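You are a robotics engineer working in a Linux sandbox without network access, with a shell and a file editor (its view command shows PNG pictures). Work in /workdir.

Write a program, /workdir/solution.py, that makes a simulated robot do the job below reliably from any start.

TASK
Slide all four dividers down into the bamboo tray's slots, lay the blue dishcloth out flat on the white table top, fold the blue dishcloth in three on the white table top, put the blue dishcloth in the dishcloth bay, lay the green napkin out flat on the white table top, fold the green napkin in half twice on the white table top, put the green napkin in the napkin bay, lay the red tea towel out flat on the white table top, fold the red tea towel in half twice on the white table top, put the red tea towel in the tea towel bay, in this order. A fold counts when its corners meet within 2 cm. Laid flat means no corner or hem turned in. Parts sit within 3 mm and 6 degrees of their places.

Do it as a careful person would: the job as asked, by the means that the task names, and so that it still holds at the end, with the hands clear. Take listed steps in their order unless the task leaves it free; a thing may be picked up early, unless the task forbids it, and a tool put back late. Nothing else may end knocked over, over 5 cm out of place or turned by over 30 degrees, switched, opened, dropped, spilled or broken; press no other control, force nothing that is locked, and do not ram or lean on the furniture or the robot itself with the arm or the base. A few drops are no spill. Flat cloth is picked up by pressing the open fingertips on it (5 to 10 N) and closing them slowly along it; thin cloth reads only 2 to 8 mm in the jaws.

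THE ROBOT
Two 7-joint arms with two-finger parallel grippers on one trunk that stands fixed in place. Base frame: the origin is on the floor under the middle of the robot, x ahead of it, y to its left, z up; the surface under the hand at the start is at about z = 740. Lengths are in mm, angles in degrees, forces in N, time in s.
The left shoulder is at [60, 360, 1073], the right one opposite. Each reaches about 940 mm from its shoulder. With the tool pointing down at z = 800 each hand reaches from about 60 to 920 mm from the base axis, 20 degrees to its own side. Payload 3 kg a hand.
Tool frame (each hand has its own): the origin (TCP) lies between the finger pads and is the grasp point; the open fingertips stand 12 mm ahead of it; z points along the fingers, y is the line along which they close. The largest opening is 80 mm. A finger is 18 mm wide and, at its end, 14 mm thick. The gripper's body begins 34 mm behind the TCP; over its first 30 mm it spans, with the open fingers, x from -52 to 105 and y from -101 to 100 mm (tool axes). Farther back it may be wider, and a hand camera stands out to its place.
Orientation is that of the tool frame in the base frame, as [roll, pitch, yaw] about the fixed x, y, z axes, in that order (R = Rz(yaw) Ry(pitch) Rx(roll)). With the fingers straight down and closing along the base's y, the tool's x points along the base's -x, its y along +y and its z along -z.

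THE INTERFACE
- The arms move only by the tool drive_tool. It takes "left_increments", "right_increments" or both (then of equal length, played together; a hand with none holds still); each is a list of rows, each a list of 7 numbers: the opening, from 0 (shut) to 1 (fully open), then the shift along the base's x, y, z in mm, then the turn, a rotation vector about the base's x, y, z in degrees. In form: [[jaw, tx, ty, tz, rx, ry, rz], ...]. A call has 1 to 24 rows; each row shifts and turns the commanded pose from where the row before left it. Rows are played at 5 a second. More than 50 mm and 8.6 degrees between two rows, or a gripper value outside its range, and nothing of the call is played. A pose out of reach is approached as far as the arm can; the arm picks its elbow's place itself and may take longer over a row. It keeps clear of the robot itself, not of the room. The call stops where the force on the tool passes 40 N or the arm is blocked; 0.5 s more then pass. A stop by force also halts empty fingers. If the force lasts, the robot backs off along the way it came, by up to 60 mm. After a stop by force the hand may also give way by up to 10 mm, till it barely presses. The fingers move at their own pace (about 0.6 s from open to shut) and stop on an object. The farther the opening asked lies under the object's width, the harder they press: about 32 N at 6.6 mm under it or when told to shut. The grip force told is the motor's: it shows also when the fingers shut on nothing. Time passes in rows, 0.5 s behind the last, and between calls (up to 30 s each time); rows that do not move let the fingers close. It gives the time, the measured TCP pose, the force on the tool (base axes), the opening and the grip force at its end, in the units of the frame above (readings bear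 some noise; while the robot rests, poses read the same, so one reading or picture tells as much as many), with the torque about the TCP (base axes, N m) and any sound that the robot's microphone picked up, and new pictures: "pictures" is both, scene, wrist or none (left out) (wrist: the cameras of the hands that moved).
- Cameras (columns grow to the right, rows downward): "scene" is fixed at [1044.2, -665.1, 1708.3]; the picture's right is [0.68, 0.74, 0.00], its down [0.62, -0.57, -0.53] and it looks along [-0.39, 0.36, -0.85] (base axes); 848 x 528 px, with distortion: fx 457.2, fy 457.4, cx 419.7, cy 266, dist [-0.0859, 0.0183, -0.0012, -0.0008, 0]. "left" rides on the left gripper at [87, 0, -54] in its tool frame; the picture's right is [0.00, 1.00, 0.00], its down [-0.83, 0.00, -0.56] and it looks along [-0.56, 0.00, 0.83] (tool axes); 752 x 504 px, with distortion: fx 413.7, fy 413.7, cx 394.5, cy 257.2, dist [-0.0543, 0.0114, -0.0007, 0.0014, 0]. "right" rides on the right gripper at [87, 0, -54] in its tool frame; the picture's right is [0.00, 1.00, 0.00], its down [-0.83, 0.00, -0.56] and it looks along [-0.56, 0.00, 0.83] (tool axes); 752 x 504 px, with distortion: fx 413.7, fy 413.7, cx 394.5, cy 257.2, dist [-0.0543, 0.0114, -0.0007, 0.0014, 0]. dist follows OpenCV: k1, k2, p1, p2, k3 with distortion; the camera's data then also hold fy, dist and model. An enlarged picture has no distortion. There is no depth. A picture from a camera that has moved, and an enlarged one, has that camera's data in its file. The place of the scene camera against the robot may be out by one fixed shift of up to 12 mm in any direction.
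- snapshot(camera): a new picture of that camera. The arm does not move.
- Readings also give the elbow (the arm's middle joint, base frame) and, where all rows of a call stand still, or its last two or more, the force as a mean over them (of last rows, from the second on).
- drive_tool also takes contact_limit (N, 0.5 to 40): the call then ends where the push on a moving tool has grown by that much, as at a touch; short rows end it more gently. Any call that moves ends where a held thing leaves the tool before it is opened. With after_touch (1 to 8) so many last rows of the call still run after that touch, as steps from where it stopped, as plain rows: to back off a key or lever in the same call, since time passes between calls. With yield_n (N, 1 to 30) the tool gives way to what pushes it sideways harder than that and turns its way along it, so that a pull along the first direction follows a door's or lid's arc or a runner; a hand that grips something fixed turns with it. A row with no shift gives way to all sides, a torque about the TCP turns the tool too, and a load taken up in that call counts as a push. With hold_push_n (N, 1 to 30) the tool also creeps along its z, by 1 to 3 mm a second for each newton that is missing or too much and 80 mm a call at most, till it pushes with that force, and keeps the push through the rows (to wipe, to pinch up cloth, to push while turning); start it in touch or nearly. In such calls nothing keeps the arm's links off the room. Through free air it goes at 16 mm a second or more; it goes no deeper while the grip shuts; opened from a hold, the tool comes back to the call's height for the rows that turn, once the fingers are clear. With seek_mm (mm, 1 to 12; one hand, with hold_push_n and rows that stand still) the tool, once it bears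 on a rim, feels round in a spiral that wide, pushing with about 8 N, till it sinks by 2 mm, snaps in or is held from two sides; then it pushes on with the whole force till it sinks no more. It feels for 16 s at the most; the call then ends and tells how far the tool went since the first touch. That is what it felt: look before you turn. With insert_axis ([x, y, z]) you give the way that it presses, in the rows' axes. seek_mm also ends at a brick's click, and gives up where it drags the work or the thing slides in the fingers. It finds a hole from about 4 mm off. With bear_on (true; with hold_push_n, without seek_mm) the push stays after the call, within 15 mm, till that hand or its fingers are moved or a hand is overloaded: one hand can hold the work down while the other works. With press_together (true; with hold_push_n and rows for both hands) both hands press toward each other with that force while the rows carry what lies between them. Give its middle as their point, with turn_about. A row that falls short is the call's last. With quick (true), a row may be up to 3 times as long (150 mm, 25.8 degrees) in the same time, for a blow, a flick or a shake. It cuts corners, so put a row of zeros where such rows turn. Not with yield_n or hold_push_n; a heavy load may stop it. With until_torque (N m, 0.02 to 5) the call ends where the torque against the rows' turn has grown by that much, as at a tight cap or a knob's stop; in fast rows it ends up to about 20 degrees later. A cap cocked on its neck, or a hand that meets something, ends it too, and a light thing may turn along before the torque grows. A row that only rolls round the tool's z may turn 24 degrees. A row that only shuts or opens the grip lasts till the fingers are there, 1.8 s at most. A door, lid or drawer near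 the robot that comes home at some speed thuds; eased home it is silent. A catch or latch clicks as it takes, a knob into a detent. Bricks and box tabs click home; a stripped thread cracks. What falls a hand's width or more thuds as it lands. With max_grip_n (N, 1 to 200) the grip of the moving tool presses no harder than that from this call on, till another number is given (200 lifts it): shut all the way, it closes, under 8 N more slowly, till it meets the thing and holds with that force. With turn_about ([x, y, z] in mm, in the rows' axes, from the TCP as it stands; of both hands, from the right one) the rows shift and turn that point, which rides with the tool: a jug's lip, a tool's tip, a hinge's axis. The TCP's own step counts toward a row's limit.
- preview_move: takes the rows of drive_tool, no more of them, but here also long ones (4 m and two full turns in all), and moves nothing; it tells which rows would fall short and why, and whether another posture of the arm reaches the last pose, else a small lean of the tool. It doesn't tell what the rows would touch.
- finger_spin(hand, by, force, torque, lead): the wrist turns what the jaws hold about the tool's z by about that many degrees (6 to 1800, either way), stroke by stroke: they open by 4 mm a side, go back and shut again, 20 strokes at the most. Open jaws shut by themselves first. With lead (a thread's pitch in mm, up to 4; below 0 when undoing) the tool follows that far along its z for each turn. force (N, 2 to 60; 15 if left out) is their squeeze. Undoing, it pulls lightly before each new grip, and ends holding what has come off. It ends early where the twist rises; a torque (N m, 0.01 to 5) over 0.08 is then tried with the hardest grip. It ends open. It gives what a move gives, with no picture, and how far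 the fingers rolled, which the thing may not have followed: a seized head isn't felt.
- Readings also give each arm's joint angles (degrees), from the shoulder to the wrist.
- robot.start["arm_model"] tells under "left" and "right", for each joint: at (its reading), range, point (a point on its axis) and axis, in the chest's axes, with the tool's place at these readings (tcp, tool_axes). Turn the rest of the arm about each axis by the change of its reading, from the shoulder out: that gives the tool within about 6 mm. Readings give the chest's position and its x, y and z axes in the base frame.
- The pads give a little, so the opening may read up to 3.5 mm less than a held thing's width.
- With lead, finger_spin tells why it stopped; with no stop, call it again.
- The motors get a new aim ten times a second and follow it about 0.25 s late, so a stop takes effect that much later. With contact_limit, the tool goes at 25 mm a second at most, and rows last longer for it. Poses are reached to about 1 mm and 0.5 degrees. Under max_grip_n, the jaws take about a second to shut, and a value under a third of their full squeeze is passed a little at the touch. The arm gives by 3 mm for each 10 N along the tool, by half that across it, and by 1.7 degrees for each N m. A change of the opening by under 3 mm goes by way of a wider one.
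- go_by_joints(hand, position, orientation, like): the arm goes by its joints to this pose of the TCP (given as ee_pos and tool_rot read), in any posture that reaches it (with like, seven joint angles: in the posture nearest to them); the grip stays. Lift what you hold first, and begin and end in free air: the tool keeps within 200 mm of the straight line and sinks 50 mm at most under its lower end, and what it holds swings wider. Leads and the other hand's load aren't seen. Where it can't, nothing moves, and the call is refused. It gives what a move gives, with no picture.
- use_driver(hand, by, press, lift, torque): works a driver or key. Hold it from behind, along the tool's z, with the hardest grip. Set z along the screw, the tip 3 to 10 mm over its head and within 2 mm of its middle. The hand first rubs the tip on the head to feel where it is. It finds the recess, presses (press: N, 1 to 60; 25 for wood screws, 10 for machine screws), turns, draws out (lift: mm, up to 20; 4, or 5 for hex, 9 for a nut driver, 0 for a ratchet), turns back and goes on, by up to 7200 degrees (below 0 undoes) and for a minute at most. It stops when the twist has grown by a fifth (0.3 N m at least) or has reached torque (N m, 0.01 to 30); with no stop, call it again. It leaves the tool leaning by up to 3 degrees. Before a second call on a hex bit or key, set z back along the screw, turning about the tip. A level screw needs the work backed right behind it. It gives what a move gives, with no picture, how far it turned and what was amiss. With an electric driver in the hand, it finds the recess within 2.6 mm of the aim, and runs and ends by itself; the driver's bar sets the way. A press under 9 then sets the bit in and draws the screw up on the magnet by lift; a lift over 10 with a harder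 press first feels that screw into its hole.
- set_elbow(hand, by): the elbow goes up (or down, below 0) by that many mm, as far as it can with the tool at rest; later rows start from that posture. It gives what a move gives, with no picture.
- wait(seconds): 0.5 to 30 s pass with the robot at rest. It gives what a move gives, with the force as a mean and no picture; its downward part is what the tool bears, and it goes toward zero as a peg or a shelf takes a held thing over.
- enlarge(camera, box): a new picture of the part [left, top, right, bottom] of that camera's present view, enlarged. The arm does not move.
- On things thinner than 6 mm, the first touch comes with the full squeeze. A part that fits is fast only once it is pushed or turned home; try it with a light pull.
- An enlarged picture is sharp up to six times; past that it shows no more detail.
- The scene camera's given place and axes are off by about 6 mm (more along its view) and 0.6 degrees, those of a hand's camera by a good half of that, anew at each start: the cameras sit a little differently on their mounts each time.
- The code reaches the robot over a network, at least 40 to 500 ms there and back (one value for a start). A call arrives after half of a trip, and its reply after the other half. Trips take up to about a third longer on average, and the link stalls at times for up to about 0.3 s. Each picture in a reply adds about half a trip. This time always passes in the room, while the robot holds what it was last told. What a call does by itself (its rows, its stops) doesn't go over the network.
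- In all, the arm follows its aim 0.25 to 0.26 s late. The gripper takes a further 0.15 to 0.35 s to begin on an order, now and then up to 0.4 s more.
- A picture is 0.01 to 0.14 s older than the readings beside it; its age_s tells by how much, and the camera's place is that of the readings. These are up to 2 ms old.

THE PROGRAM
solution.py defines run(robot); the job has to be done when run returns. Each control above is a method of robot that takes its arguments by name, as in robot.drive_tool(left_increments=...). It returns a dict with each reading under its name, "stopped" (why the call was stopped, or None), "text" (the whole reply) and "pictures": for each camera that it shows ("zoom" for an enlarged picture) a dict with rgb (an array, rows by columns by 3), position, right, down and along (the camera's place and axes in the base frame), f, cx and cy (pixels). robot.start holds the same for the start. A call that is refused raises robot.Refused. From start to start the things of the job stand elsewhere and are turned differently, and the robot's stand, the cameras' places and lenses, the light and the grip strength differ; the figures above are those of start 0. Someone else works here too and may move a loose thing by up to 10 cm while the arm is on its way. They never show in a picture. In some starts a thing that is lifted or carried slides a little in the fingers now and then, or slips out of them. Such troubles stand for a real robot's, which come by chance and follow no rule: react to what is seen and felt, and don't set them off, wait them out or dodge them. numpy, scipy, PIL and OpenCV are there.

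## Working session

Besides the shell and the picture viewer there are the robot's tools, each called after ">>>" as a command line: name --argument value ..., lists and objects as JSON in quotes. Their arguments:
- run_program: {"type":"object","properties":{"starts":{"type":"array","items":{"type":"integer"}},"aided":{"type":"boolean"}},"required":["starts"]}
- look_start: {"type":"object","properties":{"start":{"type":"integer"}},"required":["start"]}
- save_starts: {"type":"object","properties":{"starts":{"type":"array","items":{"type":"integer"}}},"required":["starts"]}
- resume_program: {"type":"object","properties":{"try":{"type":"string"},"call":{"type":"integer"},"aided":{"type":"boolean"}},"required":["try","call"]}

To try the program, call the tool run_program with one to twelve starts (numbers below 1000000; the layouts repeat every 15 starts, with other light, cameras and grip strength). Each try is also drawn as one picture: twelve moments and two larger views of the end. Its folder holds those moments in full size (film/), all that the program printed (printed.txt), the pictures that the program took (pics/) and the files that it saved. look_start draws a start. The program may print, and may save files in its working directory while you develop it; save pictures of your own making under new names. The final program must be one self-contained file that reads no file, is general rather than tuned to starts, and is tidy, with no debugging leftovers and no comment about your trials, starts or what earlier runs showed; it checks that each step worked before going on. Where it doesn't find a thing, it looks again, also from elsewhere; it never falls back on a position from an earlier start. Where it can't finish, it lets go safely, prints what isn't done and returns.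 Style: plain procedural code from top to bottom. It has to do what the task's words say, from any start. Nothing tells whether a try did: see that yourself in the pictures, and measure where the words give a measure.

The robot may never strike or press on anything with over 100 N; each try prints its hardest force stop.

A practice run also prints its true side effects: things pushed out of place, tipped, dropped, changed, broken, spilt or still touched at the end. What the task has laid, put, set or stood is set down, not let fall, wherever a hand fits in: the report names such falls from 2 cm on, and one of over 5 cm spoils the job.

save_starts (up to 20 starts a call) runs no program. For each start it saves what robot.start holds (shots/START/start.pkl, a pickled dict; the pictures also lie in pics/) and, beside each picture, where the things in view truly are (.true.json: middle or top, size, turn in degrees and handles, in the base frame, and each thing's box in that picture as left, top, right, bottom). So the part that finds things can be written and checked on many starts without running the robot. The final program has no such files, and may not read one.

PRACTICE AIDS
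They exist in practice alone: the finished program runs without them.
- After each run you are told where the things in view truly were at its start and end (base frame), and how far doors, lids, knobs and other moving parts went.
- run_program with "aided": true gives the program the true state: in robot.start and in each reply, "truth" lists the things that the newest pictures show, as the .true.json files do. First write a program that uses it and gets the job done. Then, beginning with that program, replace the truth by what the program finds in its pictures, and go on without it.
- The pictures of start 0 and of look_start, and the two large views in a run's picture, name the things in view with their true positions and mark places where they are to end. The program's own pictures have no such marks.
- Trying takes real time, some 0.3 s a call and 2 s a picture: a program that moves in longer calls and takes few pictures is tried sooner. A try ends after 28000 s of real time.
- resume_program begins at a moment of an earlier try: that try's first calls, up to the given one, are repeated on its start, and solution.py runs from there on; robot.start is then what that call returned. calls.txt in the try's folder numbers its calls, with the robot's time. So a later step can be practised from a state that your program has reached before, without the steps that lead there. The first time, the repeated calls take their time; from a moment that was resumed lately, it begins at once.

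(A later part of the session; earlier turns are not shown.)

```bash
cd /workdir && cat src/d_dividers.py
```

```text
# ---------------------------------------------------------------- putting the dividers in

GRIP_HEIGHT = 36.0
CARRY_HEIGHT = TABLE + TRAY_RIM + GRIP_HEIGHT + 22


def survey():
    """Find the table's edge and the tray, and learn how the right camera sits on its mount."""
    views, pose = [], None
    for target, tilt in (((700, -480), 24), ((620, -300), 0), ((620, -650), 0)):
        if pose is None:
            views.append(look("right", target, 500, 0, park("left"), tilts=(tilt,)))
            state["edge"] = table_edge(views)
            pose = None if state["edge"] is None else search_tray(views)
    for _ in range(3):
        if pose is None:
            return False
        views = [look("right", pose[:2] + [20, 0], 420, 170),
                 look("right", pose[:2] + [0, 20], 420, 90),
                 look("right", pose[:2] + [-100, 20], 300, 50, tilts=(34,)),
                 look("right", pose[:2] + [-110, 0], 380, 0, tilts=(20,))]
        pose = search_tray(views[1:2])
        if pose is not None:
            pose = fit_outline(views[1:2], TRAY, pose, (16, 6))[0]
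            pose, points, mount = fit_outline(views, TRAY, pose, (14, 8, 4, 2), calibrate=True)
            views = [remounted(v, mount) for v in views]
            if all(len(fit_outline([v], TRAY, pose, (2,), free=[])[1]) > 30 for v in views):
                break
    else:
        return False
    state["mount"]["right"] = mount
    state["edge"] = table_edge(views) or state["edge"]
    state["tray"] = pose
    labels = [placed(pose, [[(side * x + dx, y, TRAY_FLOOR) for y in range(-44, 45, 2)]
                            for x, _ in BAYS.values() for dx in (-5, 0, 5)]) for side in (1, -1)]
    lettering = [np.abs(np.diff(sample(views[1]["logs"], project(views[1], p))[..., 0], 2)).mean() for p in labels]
    state["way round"] = 1 if lettering[0] > lettering[1] else -1
    note("calibrated", pose, len(points), mount, lettering, state["edge"])
    return True


def locate_tray():
    """Measure the tray's pose anew; gives the picture, or None where the tray isn't found."""
    for height, yaw in ((420, 90), (480, 150), (500, 30)):
        view = look("right", state["tray"][:2] + [0, 20], height, yaw)
        pose, points, _ = fit_outline([view], tray_shape(), state["tray"], (10, 4, 2))
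        if not tray_is_pinned(points):
            pose = search_tray([view])
            if pose is None:
                continue
            pose, points, _ = fit_outline([view], tray_shape(), pose, (24, 10, 4, 2))
        if tray_is_pinned(points):
            state["tray"] = pose
            note("tray", pose[[0, 1, 3]], len(points))
            return view
    return None


def slot_place(n, tray=None):
    return placed(state["tray"] if tray is None else tray, [slot_offset(n), 0, 0])


def holds(hand, width):
    return abs(opening(hand) - width) < 4


def let_go_of_wood(hand="right", gap=28):
    go(way(hand, jaw=gap), way(hand, at(aim(hand)[0], max(aim(hand)[0][2], CARRY_HEIGHT) + 10), speed=200))


def slide_tray(goal):
    """Slide the tray over the table to a pose, by the seated divider that is best in reach."""
    def ease(n):
        ends = [slot_place(n, pose) + (TRAY_RIM + 30) * UP for pose in (state["tray"], goal)]
        return min(0, *[reach_margin("right", p, DOWN) for p in ends]) - abs(slot_offset(n)) / 50

    n = max(state["filled"], key=ease)
    grip, R = slot_place(n) + (TRAY_RIM - 3) * UP, tool(state["tray"][3] + 90)
    go(way("right", at(grip, CARRY_HEIGHT), R, 28, speed=450))
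    if not go(way("right", grip + 22 * UP), way("right", grip, speed=60))["stopped"]:
        go(way("right", jaw=0))
        if holds("right", DIVIDER_THICKNESS):
            go(way("right", at(slot_place(n, goal), grip[2]), tool(goal[3] + 90), speed=110))
            state["tray"] = goal.copy()
    let_go_of_wood()


def finger_room(p, R, gap, others):
    """How far the open fingers stay from the tray and from the other dividers."""
    points = [(x, side * (gap / 2 + y), z) for x in (-9, 9) for side in (-1, 1)
              for y, z in ((0, 12), (7, 12), (14, 12), (7, 4), (14, 4), (14, -4), (19, -11), (24, -18), (12, -18), (30, -28))]
    things = [(tray_shape(), state["tray"])] + [(DIVIDER, other) for other in others]
    return min(distance_to(shape, pose, p + np.array(points) @ R.T).min() for shape, pose in things)


def free_spot(views, others):
    """The pose in which a divider could stand clear of everything, where both hands reach it."""
    box = (state["edge"] + 15, 800, state["tray"][1] + 100, state["tray"][1] + 700)
    grid = plane_grid(box, TABLE + 20, 5.0)
    free = (table_map(views, box, TABLE, 5.0, lambda logs: is_table(logs) | is_walnut(logs, 55)) > 0.4) & ~inside_tray(grid, 5)
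    for other in others:
        free &= distance_to(DIVIDER, other, grid) > 3
    room = 5 * ndimage.distance_transform_edt(np.pad(ndimage.binary_closing(free, iterations=1), 1))[1:-1, 1:-1]
    far = np.maximum(np.linalg.norm(grid[..., :2] + [0, 55] - SHOULDER["left"][:2], axis=-1) - 740, 0)
    best = (-np.inf, None)
    for yaw in range(60, 121, 3):
        line = np.zeros((61, 61), bool)
        line[tuple(np.int32(np.outer(heading(yaw)[:2], np.arange(-30, 31)) + 30.5))] = True
        score = np.minimum(ndimage.minimum_filter(room, footprint=line, mode="constant"), 55) - far / 3 - abs(yaw - 90) / 8
        if score.max() > best[0]:
            best = (score.max(), np.r_[grid.reshape(-1, 3)[score.argmax()], yaw, 0, 0])
    return best[1]


def stand_divider_down(hand, spot, R):
    """Stand the held divider on the table with the fingers over this spot, pressed level, and let go."""
    height = max(aim(hand)[0][2], CARRY_HEIGHT + 20)
    go(way(hand, at(aim(hand)[0], height), speed=120), way(hand, at(spot, height), R, speed=200))
    if opening(hand) > 8:
        go(way(hand, at(spot, TABLE + 75), speed=120))
        go(way(hand, at(spot, TABLE + FINGERTIP + 1), speed=25), contact_limit=8)
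    let_go_of_wood(hand, max(opening(hand) + 12, 24))


def fetch_divider(pose):
    """Draw a divider that stands beyond upright reach nearer, with the hand leaning out to it."""
    yaw = pose[3] % 180
    choices = [(lean, along) for lean in range(0, 23, 2) for along in sorted(range(-120, 121, 20), key=abs)]
    choices.sort(key=lambda c: c[0] + abs(c[1]) / 12)
    margins = [reach_margin("right", placed(pose, [along, 0, 13]), tool(yaw, lean, yaw - 90)) for lean, along in choices]
    lean, along = choices[int(np.argmax(np.minimum(margins, 1)))]
    grip, R = placed(pose, [along, 0, 13]), tool(yaw, lean, yaw - 90)
    note("fetch", pose[[0, 1, 3]], lean, along)
    go(way("right", grip - 80 * R[:, 2] - 15 * heading(yaw - 90), R, 44, speed=450))
    if not go(way("right", grip - 25 * R[:, 2]), way("right", grip, speed=100))["stopped"]:
        go(way("right", jaw=0))
        if holds("right", DIVIDER_THICKNESS):
            nearer = grip + [min(720 - pose[0], -60), 10, 1]
            go(way("right", grip + [-25, 0, 2], speed=80), way("right", nearer, tool(yaw), speed=120))
            go(way("right", nearer - 10 * UP, speed=25), contact_limit=4)
    let_go_of_wood(gap=36)


def pick_divider(pose):
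    """Measure a standing divider from right above, and lift it by its middle. Gives its pose, or None."""
    view = look("right", pose, 390, pose[3] % 180)
    near = standing_dividers([view], (pose[0] - 150, pose[0] + 150, pose[1] - 250, pose[1] + 250))
    near.sort(key=lambda p: distance_to(DIVIDER, p, pose[:3]))
    if not near or np.linalg.norm(near[0][:2] - pose[:2]) > 40:
        return None
    pose, points, _ = fit_outline([view], DIVIDER, near[0], (3, 2))
    note("pick", pose[[0, 1, 3]], len(points), (points[:, 1] > 5).sum(), (points[:, 1] < -5).sum(), (points[:, 0] > 149).sum(), (points[:, 0] < -149).sum())
    if min((points[:, 1] > 5).sum(), (points[:, 1] < -5).sum()) < 5 or (np.abs(points[:, 0]) > 149).sum() < 3:
        return None
    grip, R = at(pose, TABLE + GRIP_HEIGHT), tool(pose[3] % 180)
    gap = next((gap for gap in (34, 28, 23) if finger_room(grip, R, gap, near[1:]) > 5), 19)
    go(way("right", grip + 100 * UP, R, 60, speed=450), pictures="wrist")
    again, points, _ = fit_outline([view_of("right")], DIVIDER, pose, (10, 4))
    if len(points) < 12 or (np.abs(own_axes(pose, again[:3]))[:2] > [18, 6]).any():
        note("   again", again - pose, len(points))
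        return None
    go(way("right", grip + 22 * UP, jaw=gap), way("right", rows=1))
    if not go(way("right", grip + 12 * UP), way("right", grip, speed=60))["stopped"]:
        go(way("right", jaw=0))
        if holds("right", DIVIDER_THICKNESS):
            state["off middle"] = (position("right") - pose[:3]) @ heading(pose[3] % 180)
            state["grip height"] = position("right")[2] - TABLE
            room = min([distance_to(DIVIDER, other, spine(pose)).min() for other in near[1:]], default=100)
            inward = np.clip(state["edge"] + 75 - spine(pose)[:, 0].min(), 0, max(room - 30, 0))
            pose[0] += inward
            go(way("right", grip + [inward, 0, 1], speed=120), way("right", at(pose, CARRY_HEIGHT), speed=150))
            return pose
    let_go_of_wood(gap=gap)
    return None


def insert_divider(n):
    """Slide the held divider into slot n.

    It is rolled and tipped so that one lower corner dips between the ribs, shifted along itself till that end meets
    the wall, levelled, shifted across till it meets the ribs, and then stood upright and pushed down."""
    yaw = state["tray"][3]
    across, along = heading(yaw), heading(yaw + 90)
    upright = tool(yaw + 90)
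    low_edge = upright.T @ (-6 * across - state["grip height"] * UP)
    middle = slot_place(n) + state["off middle"] * along

    def rolled(edge, roll, tip=0.0, **pace):
        R = turn(across, -tip) @ tool(yaw + 90, roll, yaw)
        return way("right", edge - R @ low_edge, R, **pace)

    edge = middle - 3 * across + (TRAY_RIM + 1.2) * UP
    before, beyond = edge - 5.5 * along, edge + 4.5 * along
    if holds("right", DIVIDER_THICKNESS):
        go(way("right", at(middle, CARRY_HEIGHT), upright, speed=220), rolled(before + 12 * UP, 15, 2), rolled(before, 15, 2, rows=3),
           rolled(before, 15, 2), rolled(beyond, 15, 2, rows=5), rolled(beyond - 4.5 * UP, 15, rows=3))
    if not holds("right", DIVIDER_THICKNESS):
        return False
    z0, f0 = position("right")[2], np.r_[state["reply"]["right_force"], state["reply"]["right_torque"][0] * 10]
    edge = beyond - 4.5 * UP
    go(rolled(edge, 15, rows=3), rolled(edge - 2 * along - 11 * across, 15, rows=7), hold_push_n=3)
    z1, f1 = position("right")[2], np.r_[state["reply"]["right_force"], state["reply"]["right_torque"][0] * 10]
    edge = aim("right")[0] + aim("right")[1] @ low_edge
    go(*[rolled(edge, roll) for roll in (12, 9, 6, 3, 0)], hold_push_n=3)
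    z2 = position("right")[2]
    seat = TABLE + TRAY_FLOOR + state["grip height"]
    if holds("right", DIVIDER_THICKNESS):
        go(way("right", at(aim("right")[0] + 0.5 * across, seat - 6), upright, speed=25), contact_limit=8)
    note("insert", n, np.round([z1 - z0, z2 - z0, position("right")[2] - seat], 1), f0, f1, state["reply"]["right_torque"][0], opening("right"))
    if not holds("right", DIVIDER_THICKNESS) or position("right")[2] > seat + 4:
        return False
    go(way("right", at(middle, seat), speed=25))
    let_go_of_wood()
    return True


def turn_divider_over(spot):
    """Pass a divider that the right hand holds flat to the left one, which stands it on its edge."""
    giving, taking = tool(180, 45, 90), tool(0, 45, -90)
    p = np.array([700.0, state["tray"][1] + TRAY_WIDTH + 70, 880.0])
    grip = p + [-110, 0, 0] + 6 * giving[:, 2] - 10 * taking[:, 2]
    go(way("right", at(p, 900), tool(135), speed=200), both(way("right", p, giving), way("left", grip - 130 * taking[:, 2], taking, 64)))
    if holds("right", DIVIDER_HEIGHT):
        go(way("left", grip, speed=100))
        go(way("left", jaw=0))
    note("handover", opening("left"), opening("right"), state["reply"]["left_force"])
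    if holds("left", DIVIDER_THICKNESS):
        go(way("right", jaw=75), way("right", p - 80 * giving[:, 2], speed=150), way("right", p + [-60, -230, 130], tool(110), speed=400))
        go(way("left", R=tool(0)))
        stand_divider_down("left", spot[:3] + (110 - state["off middle"]) * heading(spot[3]), tool(spot[3] - 180))
    else:
        go(way("left", jaw=70), way("left", grip - 130 * taking[:, 2]), park("left"))
        stand_divider_down("right", spot[:3] - state["off middle"] * heading(spot[3]), tool(spot[3]))
    go(way("left", at(aim("left")[0], 950), jaw=80, speed=400), park("left"))


def shift_stray(pose, height, standing):
    """Press on a divider that the fingers can't take, and draw it into reach, or toward the side with more room."""
    def room(p):
        return min(distance_to(shape, place, at(p, TABLE + 40)) for shape, place in
                   [(tray_shape()[3:] or tray_shape(), state["tray"])] + [(DIVIDER, other) for other in standing])

    top, yaw = pose[:3] + height / 2 * UP, pose[3] % 180
    beyond = -reach_margin("right", top + 40 * UP, DOWN)
    if beyond < 10:
        shift, R = max((side * 28 * heading(yaw + 90) for side in (1, -1)), key=lambda s: room(top + 0.6 * s)), tool(yaw)
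    elif inside_tray(top) and state["filled"] and state["tray"][0] > state["edge"] + 150:
        slide_tray(state["tray"] - [min(beyond + 30, state["tray"][0] - state["edge"] - 110), 0, 0, 0, 0, 0])
        return True
    else:
        behind = state["tray"][1] + TRAY_WIDTH / 2 + 25 - spine(pose)[:, 1].min()
        shift = np.array([0, behind + 10, 0]) if behind > 15 and not inside_tray(top) else np.array([-beyond - 50, 0, 0])
        top = top + 40 * (shift[1] > 0) * heading(yaw)
        R = reaching("right", top + np.maximum(shift, 0) + 20 * UP, tool(180))
    go(way("right", top - 80 * R[:, 2], R, 0, speed=450), way("right", top - (FINGERTIP + 15) * R[:, 2], speed=120))
    go(way("right", rows=10), hold_push_n=5)
    go(way("right", aim("right")[0] + shift, speed=max(np.linalg.norm(shift) / 4, 30)), hold_push_n=5)
    go(way("right", aim("right")[0] - 90 * R[:, 2]))
    return True


def rescue_divider(views, standing):
    """Find a divider that lies or leans somewhere, and stand it on the table. Gives whether one was moved."""
    y = state["tray"][1]
    views = views + [look("right", (x, y + 40), 430, 90) for x in (500, 640, 800)]
    for shape in DIVIDER_SHAPES:
        strays = stray_dividers(views, shape, (250, 1100, y - 260, y + 700), standing)
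        note("strays", np.round(strays, 1).tolist())
        if strays:
            break
    else:
        return False
    pose, yaw = strays[0], strays[0][3] % 180
    close = [look("right", pose[:3] + side * heading(yaw + 90), 380, yaw) for side in (120, 0)]
    box = (pose[0] - 180, pose[0] + 180, pose[1] - 220, pose[1] + 220)
    guesses = [pose, pose + [0, 0, 0, 0, 0, 90]] + stray_dividers(close, shape, box, standing)[:1]
    strays = best_dividers(close + views, shape, guesses, (8, 4, 2), ANYHOW, 0.5, standing)
    note("closer", np.round(strays, 1).tolist())
    if not strays:
        return False
    pose, yaw = strays[0], strays[0][3] % 180
    axis = axes_of(pose)[:, 0] * -np.sign(axes_of(pose)[:, 0] @ heading(yaw))
    sine, cosine = np.abs(heading(pose[5])[1::-1])
    width, height = 12 * cosine + 41 * sine, 41 * cosine + 12 * sine
    flat, choices = width > height, []
    R = tool(yaw, np.clip(-math.degrees(math.asin(axis[2])), -10, 16) * (width > height), yaw)
    for along in range(-15, 91, 15) if flat else range(-75, 76, 15):
        p = pose[:3] + along * axis + (height / 2 - 6) * UP
        p[2] = max(p[2], TABLE + FINGERTIP + 1.5 + TRAY_FLOOR * inside_tray(p, 35))
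        for play in (22, 15, 9):
            room = min(finger_room(p, R, width + play, standing), play / 2, reach_margin("right", p, R) + 15)
            choices.append((room - abs(along - 55 * flat) / 30, room, along, width + play, p))
    _, room, along, gap, grip = max(choices, key=lambda c: c[0])
    note("rescue", flat, room, along, gap, grip)
    if room < 1:
        return shift_stray(pose, height, standing)
    spot = free_spot(views, standing)
    note("spot", spot)
    go(way("right", grip + 70 * UP, R, gap, speed=450), way("right", grip + 30 * UP))
    go(way("right", grip, speed=25), contact_limit=10)
    go(way("right", jaw=0))
    state["off middle"] = along
    note("gripped", opening("right"), position("right") - grip)
    if opening("right") > 8:
        go(way("right", at(grip, max(grip[2] + 40, CARRY_HEIGHT) + 45), speed=100))
    if holds("right", DIVIDER_HEIGHT):
        turn_divider_over(spot)
    elif opening("right") > 8:
        stand_divider_down("right", spot[:3] - along * heading(spot[3]), tool(spot[3]))
    else:
        let_go_of_wood()
    return True


def put_in_dividers():
    """Fill the four slots, nearest first; the tray is drawn nearer for a slot beyond reach."""
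    filled, waiting, doubt, fruitless = state["filled"], [], False, 0
    for _ in range(40):
        if len(filled) == 4 or fruitless == 3:
            break
        if not waiting:
            y = state["tray"][1] + TRAY_WIDTH / 2 + 210
            views = [look("right", (x + 50 * fruitless, y), 430, 90 - 25 * fruitless, tilts=(12, 24, 34)) for x in (540, 760)]
            waiting = standing_dividers(views, (0, 1100, y - 320, y + 420), 1.6 if doubt else 0.8)
            note("loose", np.round(waiting, 1)[:, [0, 1, 3]].tolist() if waiting else [])
            doubt = False
            if len(waiting) + len(filled) < 4 and locate_tray() is not None and rescue_divider(views, waiting):
                waiting, fruitless = [], 0
                continue
            fruitless = 0 if waiting else fruitless + 1
            if not waiting:
                continue
        waiting.sort(key=lambda p: reach_margin("right", p[:3], DOWN) - 130 * (spine(p)[:, 0].min() < state["edge"] + 40))
        pose = waiting.pop()
        if reach_margin("right", at(pose, TABLE + GRIP_HEIGHT + 100), DOWN) < 8:
            fetch_divider(pose)
            waiting = []
            continue
        n = min((k for k in range(4) if k not in filled), key=lambda k: slot_place(k)[0])
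        short = next(d for d in range(0, 600, 5) if reach_margin("right", at(slot_place(n), CARRY_HEIGHT) - [d, 0, 0], DOWN) > -3)
        if short and filled and locate_tray() is not None:
            slide_tray(state["tray"] - [short + 10, 0, 0, 0, 0, 0])
        if locate_tray() is None:
            break
        pose = pick_divider(pose)
        if pose is not None and insert_divider(n):
            filled.append(n)
            continue
        waiting, doubt = [], pose is None
        if holds("right", DIVIDER_THICKNESS):
            stand_divider_down("right", pose, tool(pose[3] % 180))
        else:
            go(way("right", at(aim("right")[0], CARRY_HEIGHT + 60)))
    return len(filled) == 4


def put_tray_back():
    for _ in range(3):
        if not state["filled"] or locate_tray() is None or (np.abs(state["tray"] - state["home"])[ON_TABLE] < [8, 8, 3]).all():
            break
        slide_tray(state["home"])


def calibrate_left_camera():
    """Learn how the left camera sits on its mount, from the tray, whose pose is known."""
    x, y = state["tray"][0], max(state["tray"][1] + 380, -80)
    go(way("right", [330, -620, 1100], tool(60), speed=450))
    views = []
    for eye, yaw, tilt in (((x - 130, y, 1060), -90, 34), ((x - 250, y - 40, 1100), -50, 34), ((x - 110, y + 20, 1150), -110, 28)):
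        go(way("left", *camera_pose(eye, yaw, tilt), 80, speed=450), pictures="wrist")
        views.append(view_of("left"))
    _, points, mount = fit_outline(views, tray_shape(), state["tray"], (14, 8, 4, 2), [], True)
    if len(points) > 150 and np.abs(mount[:3]).max() < 11:
        state["mount"]["left"] = mount
    note("left", len(points), mount)
```

```bash
cd /workdir && cat dev.py exp6.py exp7.py fake4.py build.py ed.py; cat tmp/sumry.py
```

```text
"""Development helpers: loads the source parts into one namespace and logs the calls."""
import glob, time, json, os, pickle
import numpy as np, cv2
def load_src(ns, parts=None):
    for f in sorted(glob.glob('/workdir/src/*.py')):
        if parts is None or os.path.basename(f)[0] in parts:
            exec(compile(open(f).read(), f, 'exec'), ns)
class Logged:
    def __init__(s, robot):
        s.r = robot; s.start = robot.start; s.Refused = robot.Refused; s.t0 = time.time(); s.n = 0; s.now = 0; s.cap = 1e9
        s.log = open('calls.log', 'w'); s.truth = robot.start.get('truth')
    def __getattr__(s, name):
        def call(**kw):
            if s.now > s.cap: raise Cap()
            r = getattr(s.r, name)(**kw); s.n += 1; s.now = r.get('time') or s.now
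            if r.get('truth'): s.truth = r['truth']
            opts = {k: v for k, v in kw.items() if 'increments' not in k}
            hs = [h for h in ('left', 'right') if h + '_increments' in kw]
            nrows = len(kw[hs[0] + '_increments']) if hs else 0
            line = '%d real %.0f sim %s %s rows %d %s' % (s.n, time.time() - s.t0, r.get('time'), name, nrows, opts)
            for h in hs:
                line += ' | %s %s %s f %s w %s' % (h[0], r[h + '_ee_pos'], r[h + '_tool_rot'], r.get(h + '_mean force', r[h + '_force']), r[h + '_grip_width']) + ' j ' + str([round(a) for a in r[h + '_joint angles']])
            if hs:
                tail = r['text'].split('chest axes')[-1].split('\n', 1)
                if len(tail) > 1: line += ' || ' + tail[1].replace('\n', ' / ')[:170]
                odd = [l for l in r['text'].split('chest axes')[0].split('\n') if l and not l.startswith(('time', 'left_', 'right_', 'chest')) and 'joints allow' not in l]
                if odd: line += ' ## ' + ' / '.join(odd)[:250]
            s.log.write(line + '\n'); s.log.flush()
            return r
        return call
def things(truth, name): return [t for t in truth if t['name'] == name]
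def load(f):
    c = json.load(open(f[:-4] + '.json'))
    c = {k: (np.array(v) if isinstance(v, list) else v) for k, v in c.items()}
    c['rgb'] = cv2.imread(f)[..., ::-1].copy()
    return c
def top(ns, cam, box, z=742, step=1.0, grid=True):
    im = ns['sample'](cam['rgb'], ns['project'](cam, ns['plane_grid'](box, z, step)))[..., ::-1].copy()
    if grid:
        for x in range(int(np.ceil(box[0] / 50) * 50), int(box[1]), 50):
            r = int((x - box[0]) / step); cv2.putText(im, str(x), (0, r + 4), 0, 0.35, (0, 0, 255), 1)
            for y in range(int(np.ceil(box[2] / 50) * 50), int(box[3]), 50):
                c = int((y - box[2]) / step); cv2.drawMarker(im, (c, r), (0, 0, 0), cv2.MARKER_CROSS, 3)
        for y in range(int(np.ceil(box[2] / 50) * 50), int(box[3]), 50):
            cv2.putText(im, str(y), (int((y - box[2]) / step) - 10, 10), 0, 0.35, (0, 0, 255), 1)
    return im
def quiet(ns):
    """Send the program's prints to notes.txt."""
    import builtins
    f = open('notes.txt', 'w'); np.set_printoptions(precision=2, suppress=True, linewidth=200)
    def p(*a):
        r = ns['state'].get('robot'); builtins.print('[%s]' % getattr(r, 'n', ''), *a, file=f, flush=True)
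    ns['print'] = p; cv2.setNumThreads(1)
def draw(ns, view, outline, corners=(), marks=(), text='', half=None):
    c = (outline.min(0) + outline.max(0)) / 2; h = half or max(np.ptp(outline, axis=0).max() / 2 + 25, 130)
    box = (c[0] - h, c[0] + h, c[1] - h, c[1] + h); k = 2 * h / 460
    im = top(ns, view, box, 742, k)
    px = lambda p: (int((p[1] - box[2]) / k), int((p[0] - box[0]) / k))
    for p in outline[::3]: cv2.circle(im, px(p), 0, (0, 255, 255))
    for q in corners:
        if q['rating'] > 0.04:
            cv2.line(im, px(q['tip']), px(q['tip'] - 10 * ns['heading'](q['inward'])), (0, 0, 0), 1)
            cv2.putText(im, '%d/%d' % (q['rating'] * 100, q['angle']), px(q['tip'] - 14 * ns['heading'](q['inward']) - [0, 10, 0]), 0, 0.45, (160, 0, 160), 1)
    for p in marks: cv2.circle(im, px(p), 8, (0, 200, 255), 2)
    cv2.putText(im, text, (30, 30), 0, 0.55, (0, 0, 0), 2)
    return im[:460, :460]
class Cap(Exception): pass
def dump_dividers(ns):
    """Practice only: get the dividers out of the work area by the true state."""
    st, go, way, tool, at = ns['state'], ns['go'], ns['way'], ns['tool'], ns['at']
    y = st['tray'][1]
    for rep in range(3):
        ns['look']('right', (640, y + 330), 480, 90)
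        ds = [d for d in things(st['robot'].truth, 'tray divider') if d['centre'][1] > y + 200 and d['centre'][2] > 700]
        if not ds: break
        for d in sorted(ds, key=lambda d: d['centre'][0]):
            p = at(d['centre'], max(d['centre'][2] + 10, 754)); a = d['yaw'] % 180
            lean = next((l for l in range(0, 40, 2) if ns['reach_margin']('right', p, tool(a, l, a - 90)) > 0), 40)
            R = tool(a, lean, a - 90)
            go(way('right', p - 70 * R[:, 2], R, 44 if d['centre'][2] > 755 else 70, speed=600), way('right', p, speed=200), way('right', jaw=0))
            go(way('right', p + [-20, 0, 100], speed=300), way('right', [560 + 10 * ds.index(d), y - 200, 880], tool(0), speed=600), way('right', jaw=70))
def bin_cloth(ns, name, to=None):
    st, go, way, at = ns['state'], ns['go'], ns['way'], ns['at']
    t = things(st['robot'].start['truth'], name)[0]; p = at(t['centre'], 760)
    h = 'left' if to is not None else 'right'
    if h == 'right' and ns['reach_margin'](h, p, ns['DOWN']) < -30:
        bin_cloth(ns, name, np.array([620., 0, 0])); p = np.array([620., 0, 760])
    yaw = ns['tool'](-90 * ns['SIDE'][h])
    go(ns['both'](ns['carry'](h, p + [0, 0, 90], yaw, jaw=70, speed=500), ns['park'](ns['OTHER'][h])), ns['carry'](h, p + [0, 0, 6], yaw, speed=150), way(h, jaw=0))
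    to = np.array([560 + 170 * (name[0] == 'g'), st['tray'][1] - 255, 0]) if to is None else to
    go(ns['carry'](h, at(p, 990), yaw), ns['carry'](h, at(to, 990), yaw, speed=400), ns['carry'](h, at(to, 835), yaw), way(h, jaw=70), ns['carry'](h, at(to, 950), yaw, speed=400))
def sweep_dividers(ns):
    """Practice only: shove the dividers off the near edge, by the true state."""
    st, go, way, tool, at = ns['state'], ns['go'], ns['way'], ns['tool'], ns['at']
    y = st['tray'][1]
    ds = [d for d in things(st['robot'].start['truth'], 'tray divider')]
    for rep in range(3):
        if not ds: break
        d = max(ds, key=lambda d: d['centre'][0]); x = d['centre'][0] + abs(np.cos(np.radians(d['yaw']))) * 60 + 30
        yy = d['centre'][1] if rep else np.mean([e['centre'][1] for e in ds])
        R = ns['reaching']('right', np.array([x, yy, 775]), tool(0))
        go(way('right', [x, yy, 850], R, 80, speed=600), way('right', [x, yy, 772], speed=300), way('right', [min(x, 780), yy, 770], tool(0), speed=240), way('right', [435, yy, 770], speed=240), way('right', [435, yy, 900], speed=600))
        ns['look']('right', (640, y + 330), 480, 90)
        ds = [d for d in things(st['robot'].truth, 'tray divider') if d['centre'][1] > y + 190 and d['centre'][2] > 700]

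def resumed(ns, robot, edge=460, y=-505):
    robot = Logged(robot); ns['begin'](robot); st = ns['state']
    st.update(edge=edge, tray=np.array([752., y, 740, 0, 0, 0]), drop=5, n=0, k=0, bite=0, press=7, watch=lambda tag: None); st['way round'] = 1
    return robot
def zoom(ns, p, half=110):
    st = ns['state']; cam = st['scene']; c = ns['project'](cam, np.array(p, float))
    r = st['robot'].enlarge(camera='scene', box=[int(max(c[0] - half, 0)), int(max(c[1] - half * 0.62, 0)), int(min(c[0] + half, 848)), int(min(c[1] + half * 0.62, 528))])
    st['z'] = st.get('z', 0) + 1
    cv2.imwrite('z%02d.png' % st['z'], r['pictures']['zoom']['rgb'][..., ::-1])
def restore(ns, folder):
    """Practice only: the calibration that an earlier try printed."""
    import re
    st = ns['state']
    for line in open('/workdir/runs/%s/notes.txt' % folder):
        groups = [np.array(g.split(), float) for g in re.findall(r'\[([-0-9. e]+)\]', line)[1:]]
        if ' calibrated ' in line:
            st['tray'] = groups[0]; st['mount']['right'] = groups[1]; st['edge'] = float(line.split()[-1])
        elif re.match(r'\[\d+\] left \d+ \[', line): st['mount']['left'] = groups[0]

def hooks(ns, to_file=True):
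    """note, shot and watch for the development lines of src/."""
    import builtins
    st = ns['state']; f = open('notes.txt', 'w') if to_file else None
    np.set_printoptions(precision=1, suppress=True, linewidth=250, legacy='1.25'); cv2.setNumThreads(1)
    def tidy(a):
        if isinstance(a, (float, np.floating)): return round(float(a), 2)
        if isinstance(a, dict): return {k: tidy(v) for k, v in a.items()}
        if isinstance(a, (list, tuple)): return [tidy(v) for v in a]
        return a
    def note(*a):
        builtins.print('[%s %.0f]' % (getattr(st.get('robot'), 'n', ''), st['reply']['time']), *map(tidy, a), file=f, flush=True)
    plain = ns['view_of']
    def view_of(hand):
        st['view'] = plain(hand); return st['view']
    def shot(tag, outline, corners=(), marks=(), fold=False):
        if outline is None: return note('shot', tag, None)
        st['n'] = st.get('n', 0) + 1; q = ns['quadrangle_of'](outline)
        note('shot', st['n'], tag, 'area', round(ns['area_of'](outline)), 'at', q.mean(0)[:2], ns['side_lengths'](q), np.array(ns['departure'](outline, q)))
        if 'view' in st:
            cv2.imwrite('%s%02d.png' % ('f' if fold else 'r', st['n']), draw(ns, st['view'], outline, corners, marks, '%s %s' % (st.get('k', ''), tag), 110 if fold and np.ptp(outline, axis=0).max() < 205 else None))
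    def watch(tag, half):
        if tag not in st.get('watched', ()): return
        if 'scene' not in st: st['scene'] = st['robot'].snapshot(camera='scene')['pictures']['scene']
        hs = [h for h in ns['HANDS'] if ns['aim'](h)[2] < 5] or ns['HANDS']
        p = np.mean([ns['position'](h) for h in hs], 0); p[2] = (p[2] + 740) / 2
        zoom(ns, p, half); note('watch', tag, st['z'], [ns['opening'](h) for h in hs])
    ns.update(note=note, print=note, view_of=view_of, shot=shot, watch=watch)

def drop_cloth(ns, name):
    """Practice only: get a cloth out of the way, wherever it is."""
    st, go, way, at = ns['state'], ns['go'], ns['way'], ns['at']
    ns['set_down_cloth']()
    for _ in range(2):
        outline, _ = ns['see_cloth'](name, ns['work_place'](650), 520)
        if outline is None: return
        h = ns['take_heap'](outline)
        if h:
            p, R, _ = ns['aim'](h); to = np.array([330., 150 * ns['SIDE'][h], 0])
            go(ns['carry'](h, at(p, 960), R), ns['carry'](h, at(to, 960), R), way(h, at(to, 820)), way(h, jaw=70), way(h, at(to, 1000)))
            return
import sys, time, os, traceback
sys.path.insert(0, '/workdir')
import dev
dev.load_src(globals()); dev.hooks(globals())
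def run(robot):
    robot = dev.Logged(robot); begin(robot)
    k = state['k'] = int(os.getcwd().split('start')[-1])
    names = list(CLOTHS); n = k % 3; name = names[n]
    state['watched'] = ('taut', 'laid', 'lifted', 'down', 'towed')
    try:
        survey(); state['home'] = state['tray'].copy()
        robot.cap = 520
        try:
            note('DIVIDERS', put_in_dividers()); put_tray_back()
        except dev.Cap:
            robot.cap = 1e9; note('DIVIDERS capped'); let_go(HANDS)
        robot.cap = 1e9
        calibrate_left_camera()
        for other in names[:n]: dev.bin_cloth(globals(), other)
        robot.cap = min(robot.now + 480, 900)
        note('CLOTH', name)
        clear_work_area(names[1:] if n < 2 else [])
        note('RESULT', put_away(name))
        put_tray_back()
    except dev.Cap:
        note('CAPPED')
    except Exception:
        note(traceback.format_exc())
import sys, time, os, traceback
sys.path.insert(0, '/workdir')
import dev
dev.load_src(globals()); dev.hooks(globals())
def attempt(robot, seconds, step, *args):
    robot.cap = robot.now + seconds
    try:
        return step(*args)
    except dev.Cap:
        note('CAPPED')
    except Exception:
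        note(traceback.format_exc())
    finally:
        robot.cap = 1e9
def run(robot):
    robot = dev.Logged(robot); begin(robot)
    k = state['k'] = int(os.getcwd().split('start')[-1])
    names = list(CLOTHS)
    state['watched'] = ('held', 'lifted', 'down', 'towed')
    survey(); state['home'] = state['tray'].copy()
    done = attempt(robot, 420, put_in_dividers); note('DIVIDERS', done)
    if not done: let_go(HANDS)
    attempt(robot, 100, put_tray_back); attempt(robot, 100, calibrate_left_camera)
    for n, name in enumerate(names):
        if robot.now > 1330: break
        note('CLOTH', name)
        attempt(robot, 150, clear_work_area, names[n + 1:])
        result = attempt(robot, min(430, 1500 - robot.now), put_away, name); note('RESULT', name, result)
        if result != 'in its bay' and n < 2: attempt(robot, 60, dev.drop_cloth, globals(), name)
    attempt(robot, 60, set_down_cloth); attempt(robot, 60, put_tray_back); go(both(*map(park, HANDS)))
"""Kinematic dry run of the cloth stage on scripted outlines: catches crashes, rows out of reach and hands too close."""
import sys, os, glob, fake, numpy as np, dev, cv2
from scipy.spatial.transform import Rotation
os.makedirs('/workdir/tmp/dry', exist_ok=True); os.chdir('/workdir/tmp/dry')
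ns = {}; dev.load_src(ns); dev.hooks(ns, False); st = ns['state']; h_ = ns['heading']
name = list(ns['CLOTHS'])[int(sys.argv[1])]; ty = float(sys.argv[2]); portrait = len(sys.argv) > 3
f = fake.Fake('/workdir/runs/027_start90', 0, lambda s, h: 3.0); d = f.drive_tool
taut = []
def drive(**kw):
    if kw.get('contact_limit') == 2.5:
        want = taut.pop(0); now = f.r['left_ee_pos'][1] - f.r['right_ee_pos'][1]; e = (want + 8 - now) / 2
        kw['left_increments'] = [[0, 0, e / 4, 0, 0, 0, 0]] * 4; kw['right_increments'] = [[0, 0, -e / 4, 0, 0, 0, 0]] * 4
    for h in ('left', 'right'):
        p = np.array(f.r[h + '_ee_pos']); R = Rotation.from_euler('xyz', f.r[h + '_tool_rot'], degrees=True); worst = (0,); lean = (0,); low = (999,)
        for row in kw.get(h + '_increments', []):
            p = p + row[1:4]; R = Rotation.from_rotvec(row[4:], degrees=True) * R; M = R.as_matrix()
            m = ns['reach_margin'](h, p, M); l = round(np.degrees(np.arccos(np.clip(-M[2, 2], -1, 1))))
            if m < worst[0]: worst = (m, p.round(), l)
            if l > lean[0] and row[0] == 0: lean = (l, p.round())
            z = min((p + M @ c)[2] for c in [(x, y, -34) for x in (-32, 32) for y in (-100, 100)] + [(105, y, -34) for y in (-30, 30)])
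            if z < low[0]: low = (round(z), p.round(), l)
        if worst[0] < -2: print('   OUT OF REACH', h, worst, sys._getframe(2).f_code.co_name)
        if lean[0] > 30: print('   lean', h, lean, sys._getframe(2).f_code.co_name)
        if low[0] < 755: print('   LOW BODY', h, low, sys._getframe(2).f_code.co_name)
    kw.pop('pictures', None); r = d(**kw); r['left_force'] = r['right_force'] = [0, 0, 7.]
    if kw.get('contact_limit') == 2.5: r['stopped'] = 'taut'
    return r
f.drive_tool = drive; f.wait = lambda **kw: f.r
ns['begin'](f); st.update(edge=460, tray=np.array([752, ty, 740, 0, 0, 0.]), filled=[0, 1, 2, 3]); st['way round'] = 1; st['home'] = st['tray'].copy()
y0 = ns['work_place'](0)[1]
def poly(q):
    q = [np.array([*p[:2], 742.]) for p in q]; n = len(q)
    if np.cross(q[1] - q[0], q[2] - q[1])[2] < 0: q = q[::-1]
    o = np.vstack([np.linspace(q[i], q[(i + 1) % n], int(np.linalg.norm(q[i] - q[(i + 1) % n])), endpoint=False) for i in range(n)])
    return ns['ndimage'].gaussian_filter1d(o, 1.5, axis=0, mode='wrap'), np.zeros(len(o), bool)
def rect(c, a, la, lb):
    return poly([np.array([*c, 742.]) + sa * la / 2 * h_(a) + sb * lb / 2 * h_(a + 90) for sa, sb in ((-1, -1), (1, -1), (1, 1), (-1, 1))])
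a, b = ns['CLOTHS'][name]['sides']; D = np.hypot(a, b); A, B = (b, a) if portrait else (a, b)
def holder(): return [h for h in ns['HANDS'] if ns['has_cloth'](h)][0]
def kite():
    h = holder(); p = ns['position'](h); t = -102 * ns['SIDE'][h]
    return poly([p, p + (D - 20) * h_(t), p + (a - 15) * h_(t + 35 * ns['SIDE'][h])])
def apex():
    h = holder(); p = ns['position'](h); t = -90 * ns['SIDE'][h]
    return poly([p, p + (D - 40) * h_(t), p + (b - 20) * h_(t - np.degrees(np.arctan2(a, b)) * ns['SIDE'][h])])
taut += [D - 40, B - 35]
line = min(ns['bay_place'](name)[0], 735)
script = [lambda: rect((700, y0 + 300), 20, 110, 130), kite, apex, lambda: rect((455 + (A - 50) / 2, y0), 0, A - 50, B),
          lambda: rect(((533 if name[0] == 'b' else 473 if portrait else 492) + A / 2, y0), 1, A, B)]
if name[0] == 'b': script += [lambda: rect((575, y0), 0, 85, 250)] * 2 + [lambda: rect(ns['bay_place'](name)[:2], 0, 85, 250)]
else: script += [lambda: rect((665, y0 + 20), 45, b, a / 2)] + [lambda: rect((720 - b / 4, y0), 0, b / 2, a / 2)] * 2 + [lambda: rect(ns['bay_place'](name)[:2], 90, b / 2, a / 2)]
it = iter(script); ns['outline_of'] = lambda *a: next(it)(); ns['view_of'] = lambda h: None; ns['locate_tray'] = lambda: 1
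ns["holds"] = lambda *a: True; ns["scene_view"] = lambda c: None; ns["table_map"] = lambda *a: np.ones((9, 9))
print(ns['put_away'](name), f.r['right_ee_pos'], st['tray'])
"""Builds the self-contained program from src/, without the development lines."""
import glob, re, sys, ast
text = ''.join(open(f).read() for f in sorted(glob.glob('/workdir/src/*.py')))
text = ''.join(l for l in text.splitlines(True) if not re.match(r'\s*(note|shot|watch)\(', l))
tree = ast.parse(text)
names = [n.name for n in tree.body if isinstance(n, ast.FunctionDef)] + [t.id for n in tree.body if isinstance(n, ast.Assign) for t in ast.walk(n.targets[0]) if isinstance(t, ast.Name)]
print('unused:', [n for n in names if len(re.findall(r'\b%s\b' % n, text)) < 2], 'twice:', {n for n in names if names.count(n) > 1}, 'lines', text.count('\n'))
open(sys.argv[1] if len(sys.argv) > 1 else '/workdir/final.py', 'w').write(text)
import re
def sub(path, old, new):
    t=open(path).read(); assert t.count(old)==1,(path,old[:60],t.count(old)); open(path,'w').write(t.replace(old,new))
def func(path, name, new):
    t=open(path).read()
    m=re.search(r'^def %s\(.*?(?=^\n\n(?:def |# |[A-Z])|\Z)'%name,t,re.S|re.M); assert m,(name)
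    open(path,'w').write(t[:m.start()]+new.strip('\n')+'\n'+t[m.end():])
import sys, glob, re
for d in sorted(glob.glob('runs/%s_*'%sys.argv[1])):
    out=[]
    for l in open(d+'/notes.txt'):
        m=re.match(r'\[(\d+) (\d+)\] (.*)',l)
        if not m:
            if 'Error' in l: out.append('!!'+l.strip())
            continue
        t,s=m.group(2),m.group(3)
        if s.startswith('DIVIDERS'): out.append('DIV %s@%s'%(s.split()[1],t))
        elif s.startswith('CLOTH'): out.append('\n   %s@%s:'%(s.split()[1],t))
        elif s.startswith('RESULT'): out.append('=> %s@%s'%(' '.join(s.split()[3:]),t))
        elif s.startswith('stretched'): out.append('S'+s.split()[2])
        elif s.startswith('covered'): out.append('c'+s.split()[1]+('' if 'True' in s else '!'))
        elif s.startswith('pinch'):
            v=re.findall(r"'(\w)\w+': \[(\d+), [\d.]+, ([-\d.]+)\]",s); out.append('('+','.join('%s%s'%(h,'' if g=='60' else g)+('x' if not 0.8<float(w)<40 else '') for h,g,w in v)+')')
        elif s.startswith('shot'):
            m=re.match(r'shot (\d+) (.*?) area',s)
            if not m: out.append('NONE'); continue
            tag=m.group(2)
            if '>' in tag: out.append('#%s[%s]'%(m.group(1),tag.split('> ')[1]))
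            elif tag.startswith('draw'): out.append('#%sD%s'%(m.group(1),tag.split()[1]))
            elif tag.startswith('take'): out.append('#%sT%s'%(m.group(1),tag.split()[2]))
            elif tag.startswith('partner'): out.append('#%sP'%m.group(1))
            else: out.append('#%saside'%m.group(1))
        elif s.startswith('press_on missed'): out.append('MISS')
        elif s.startswith('short'): out.append('short')
        elif s.startswith('crease'): out.append('crease')
    print(d.split('start')[1],' '.join(out))
```

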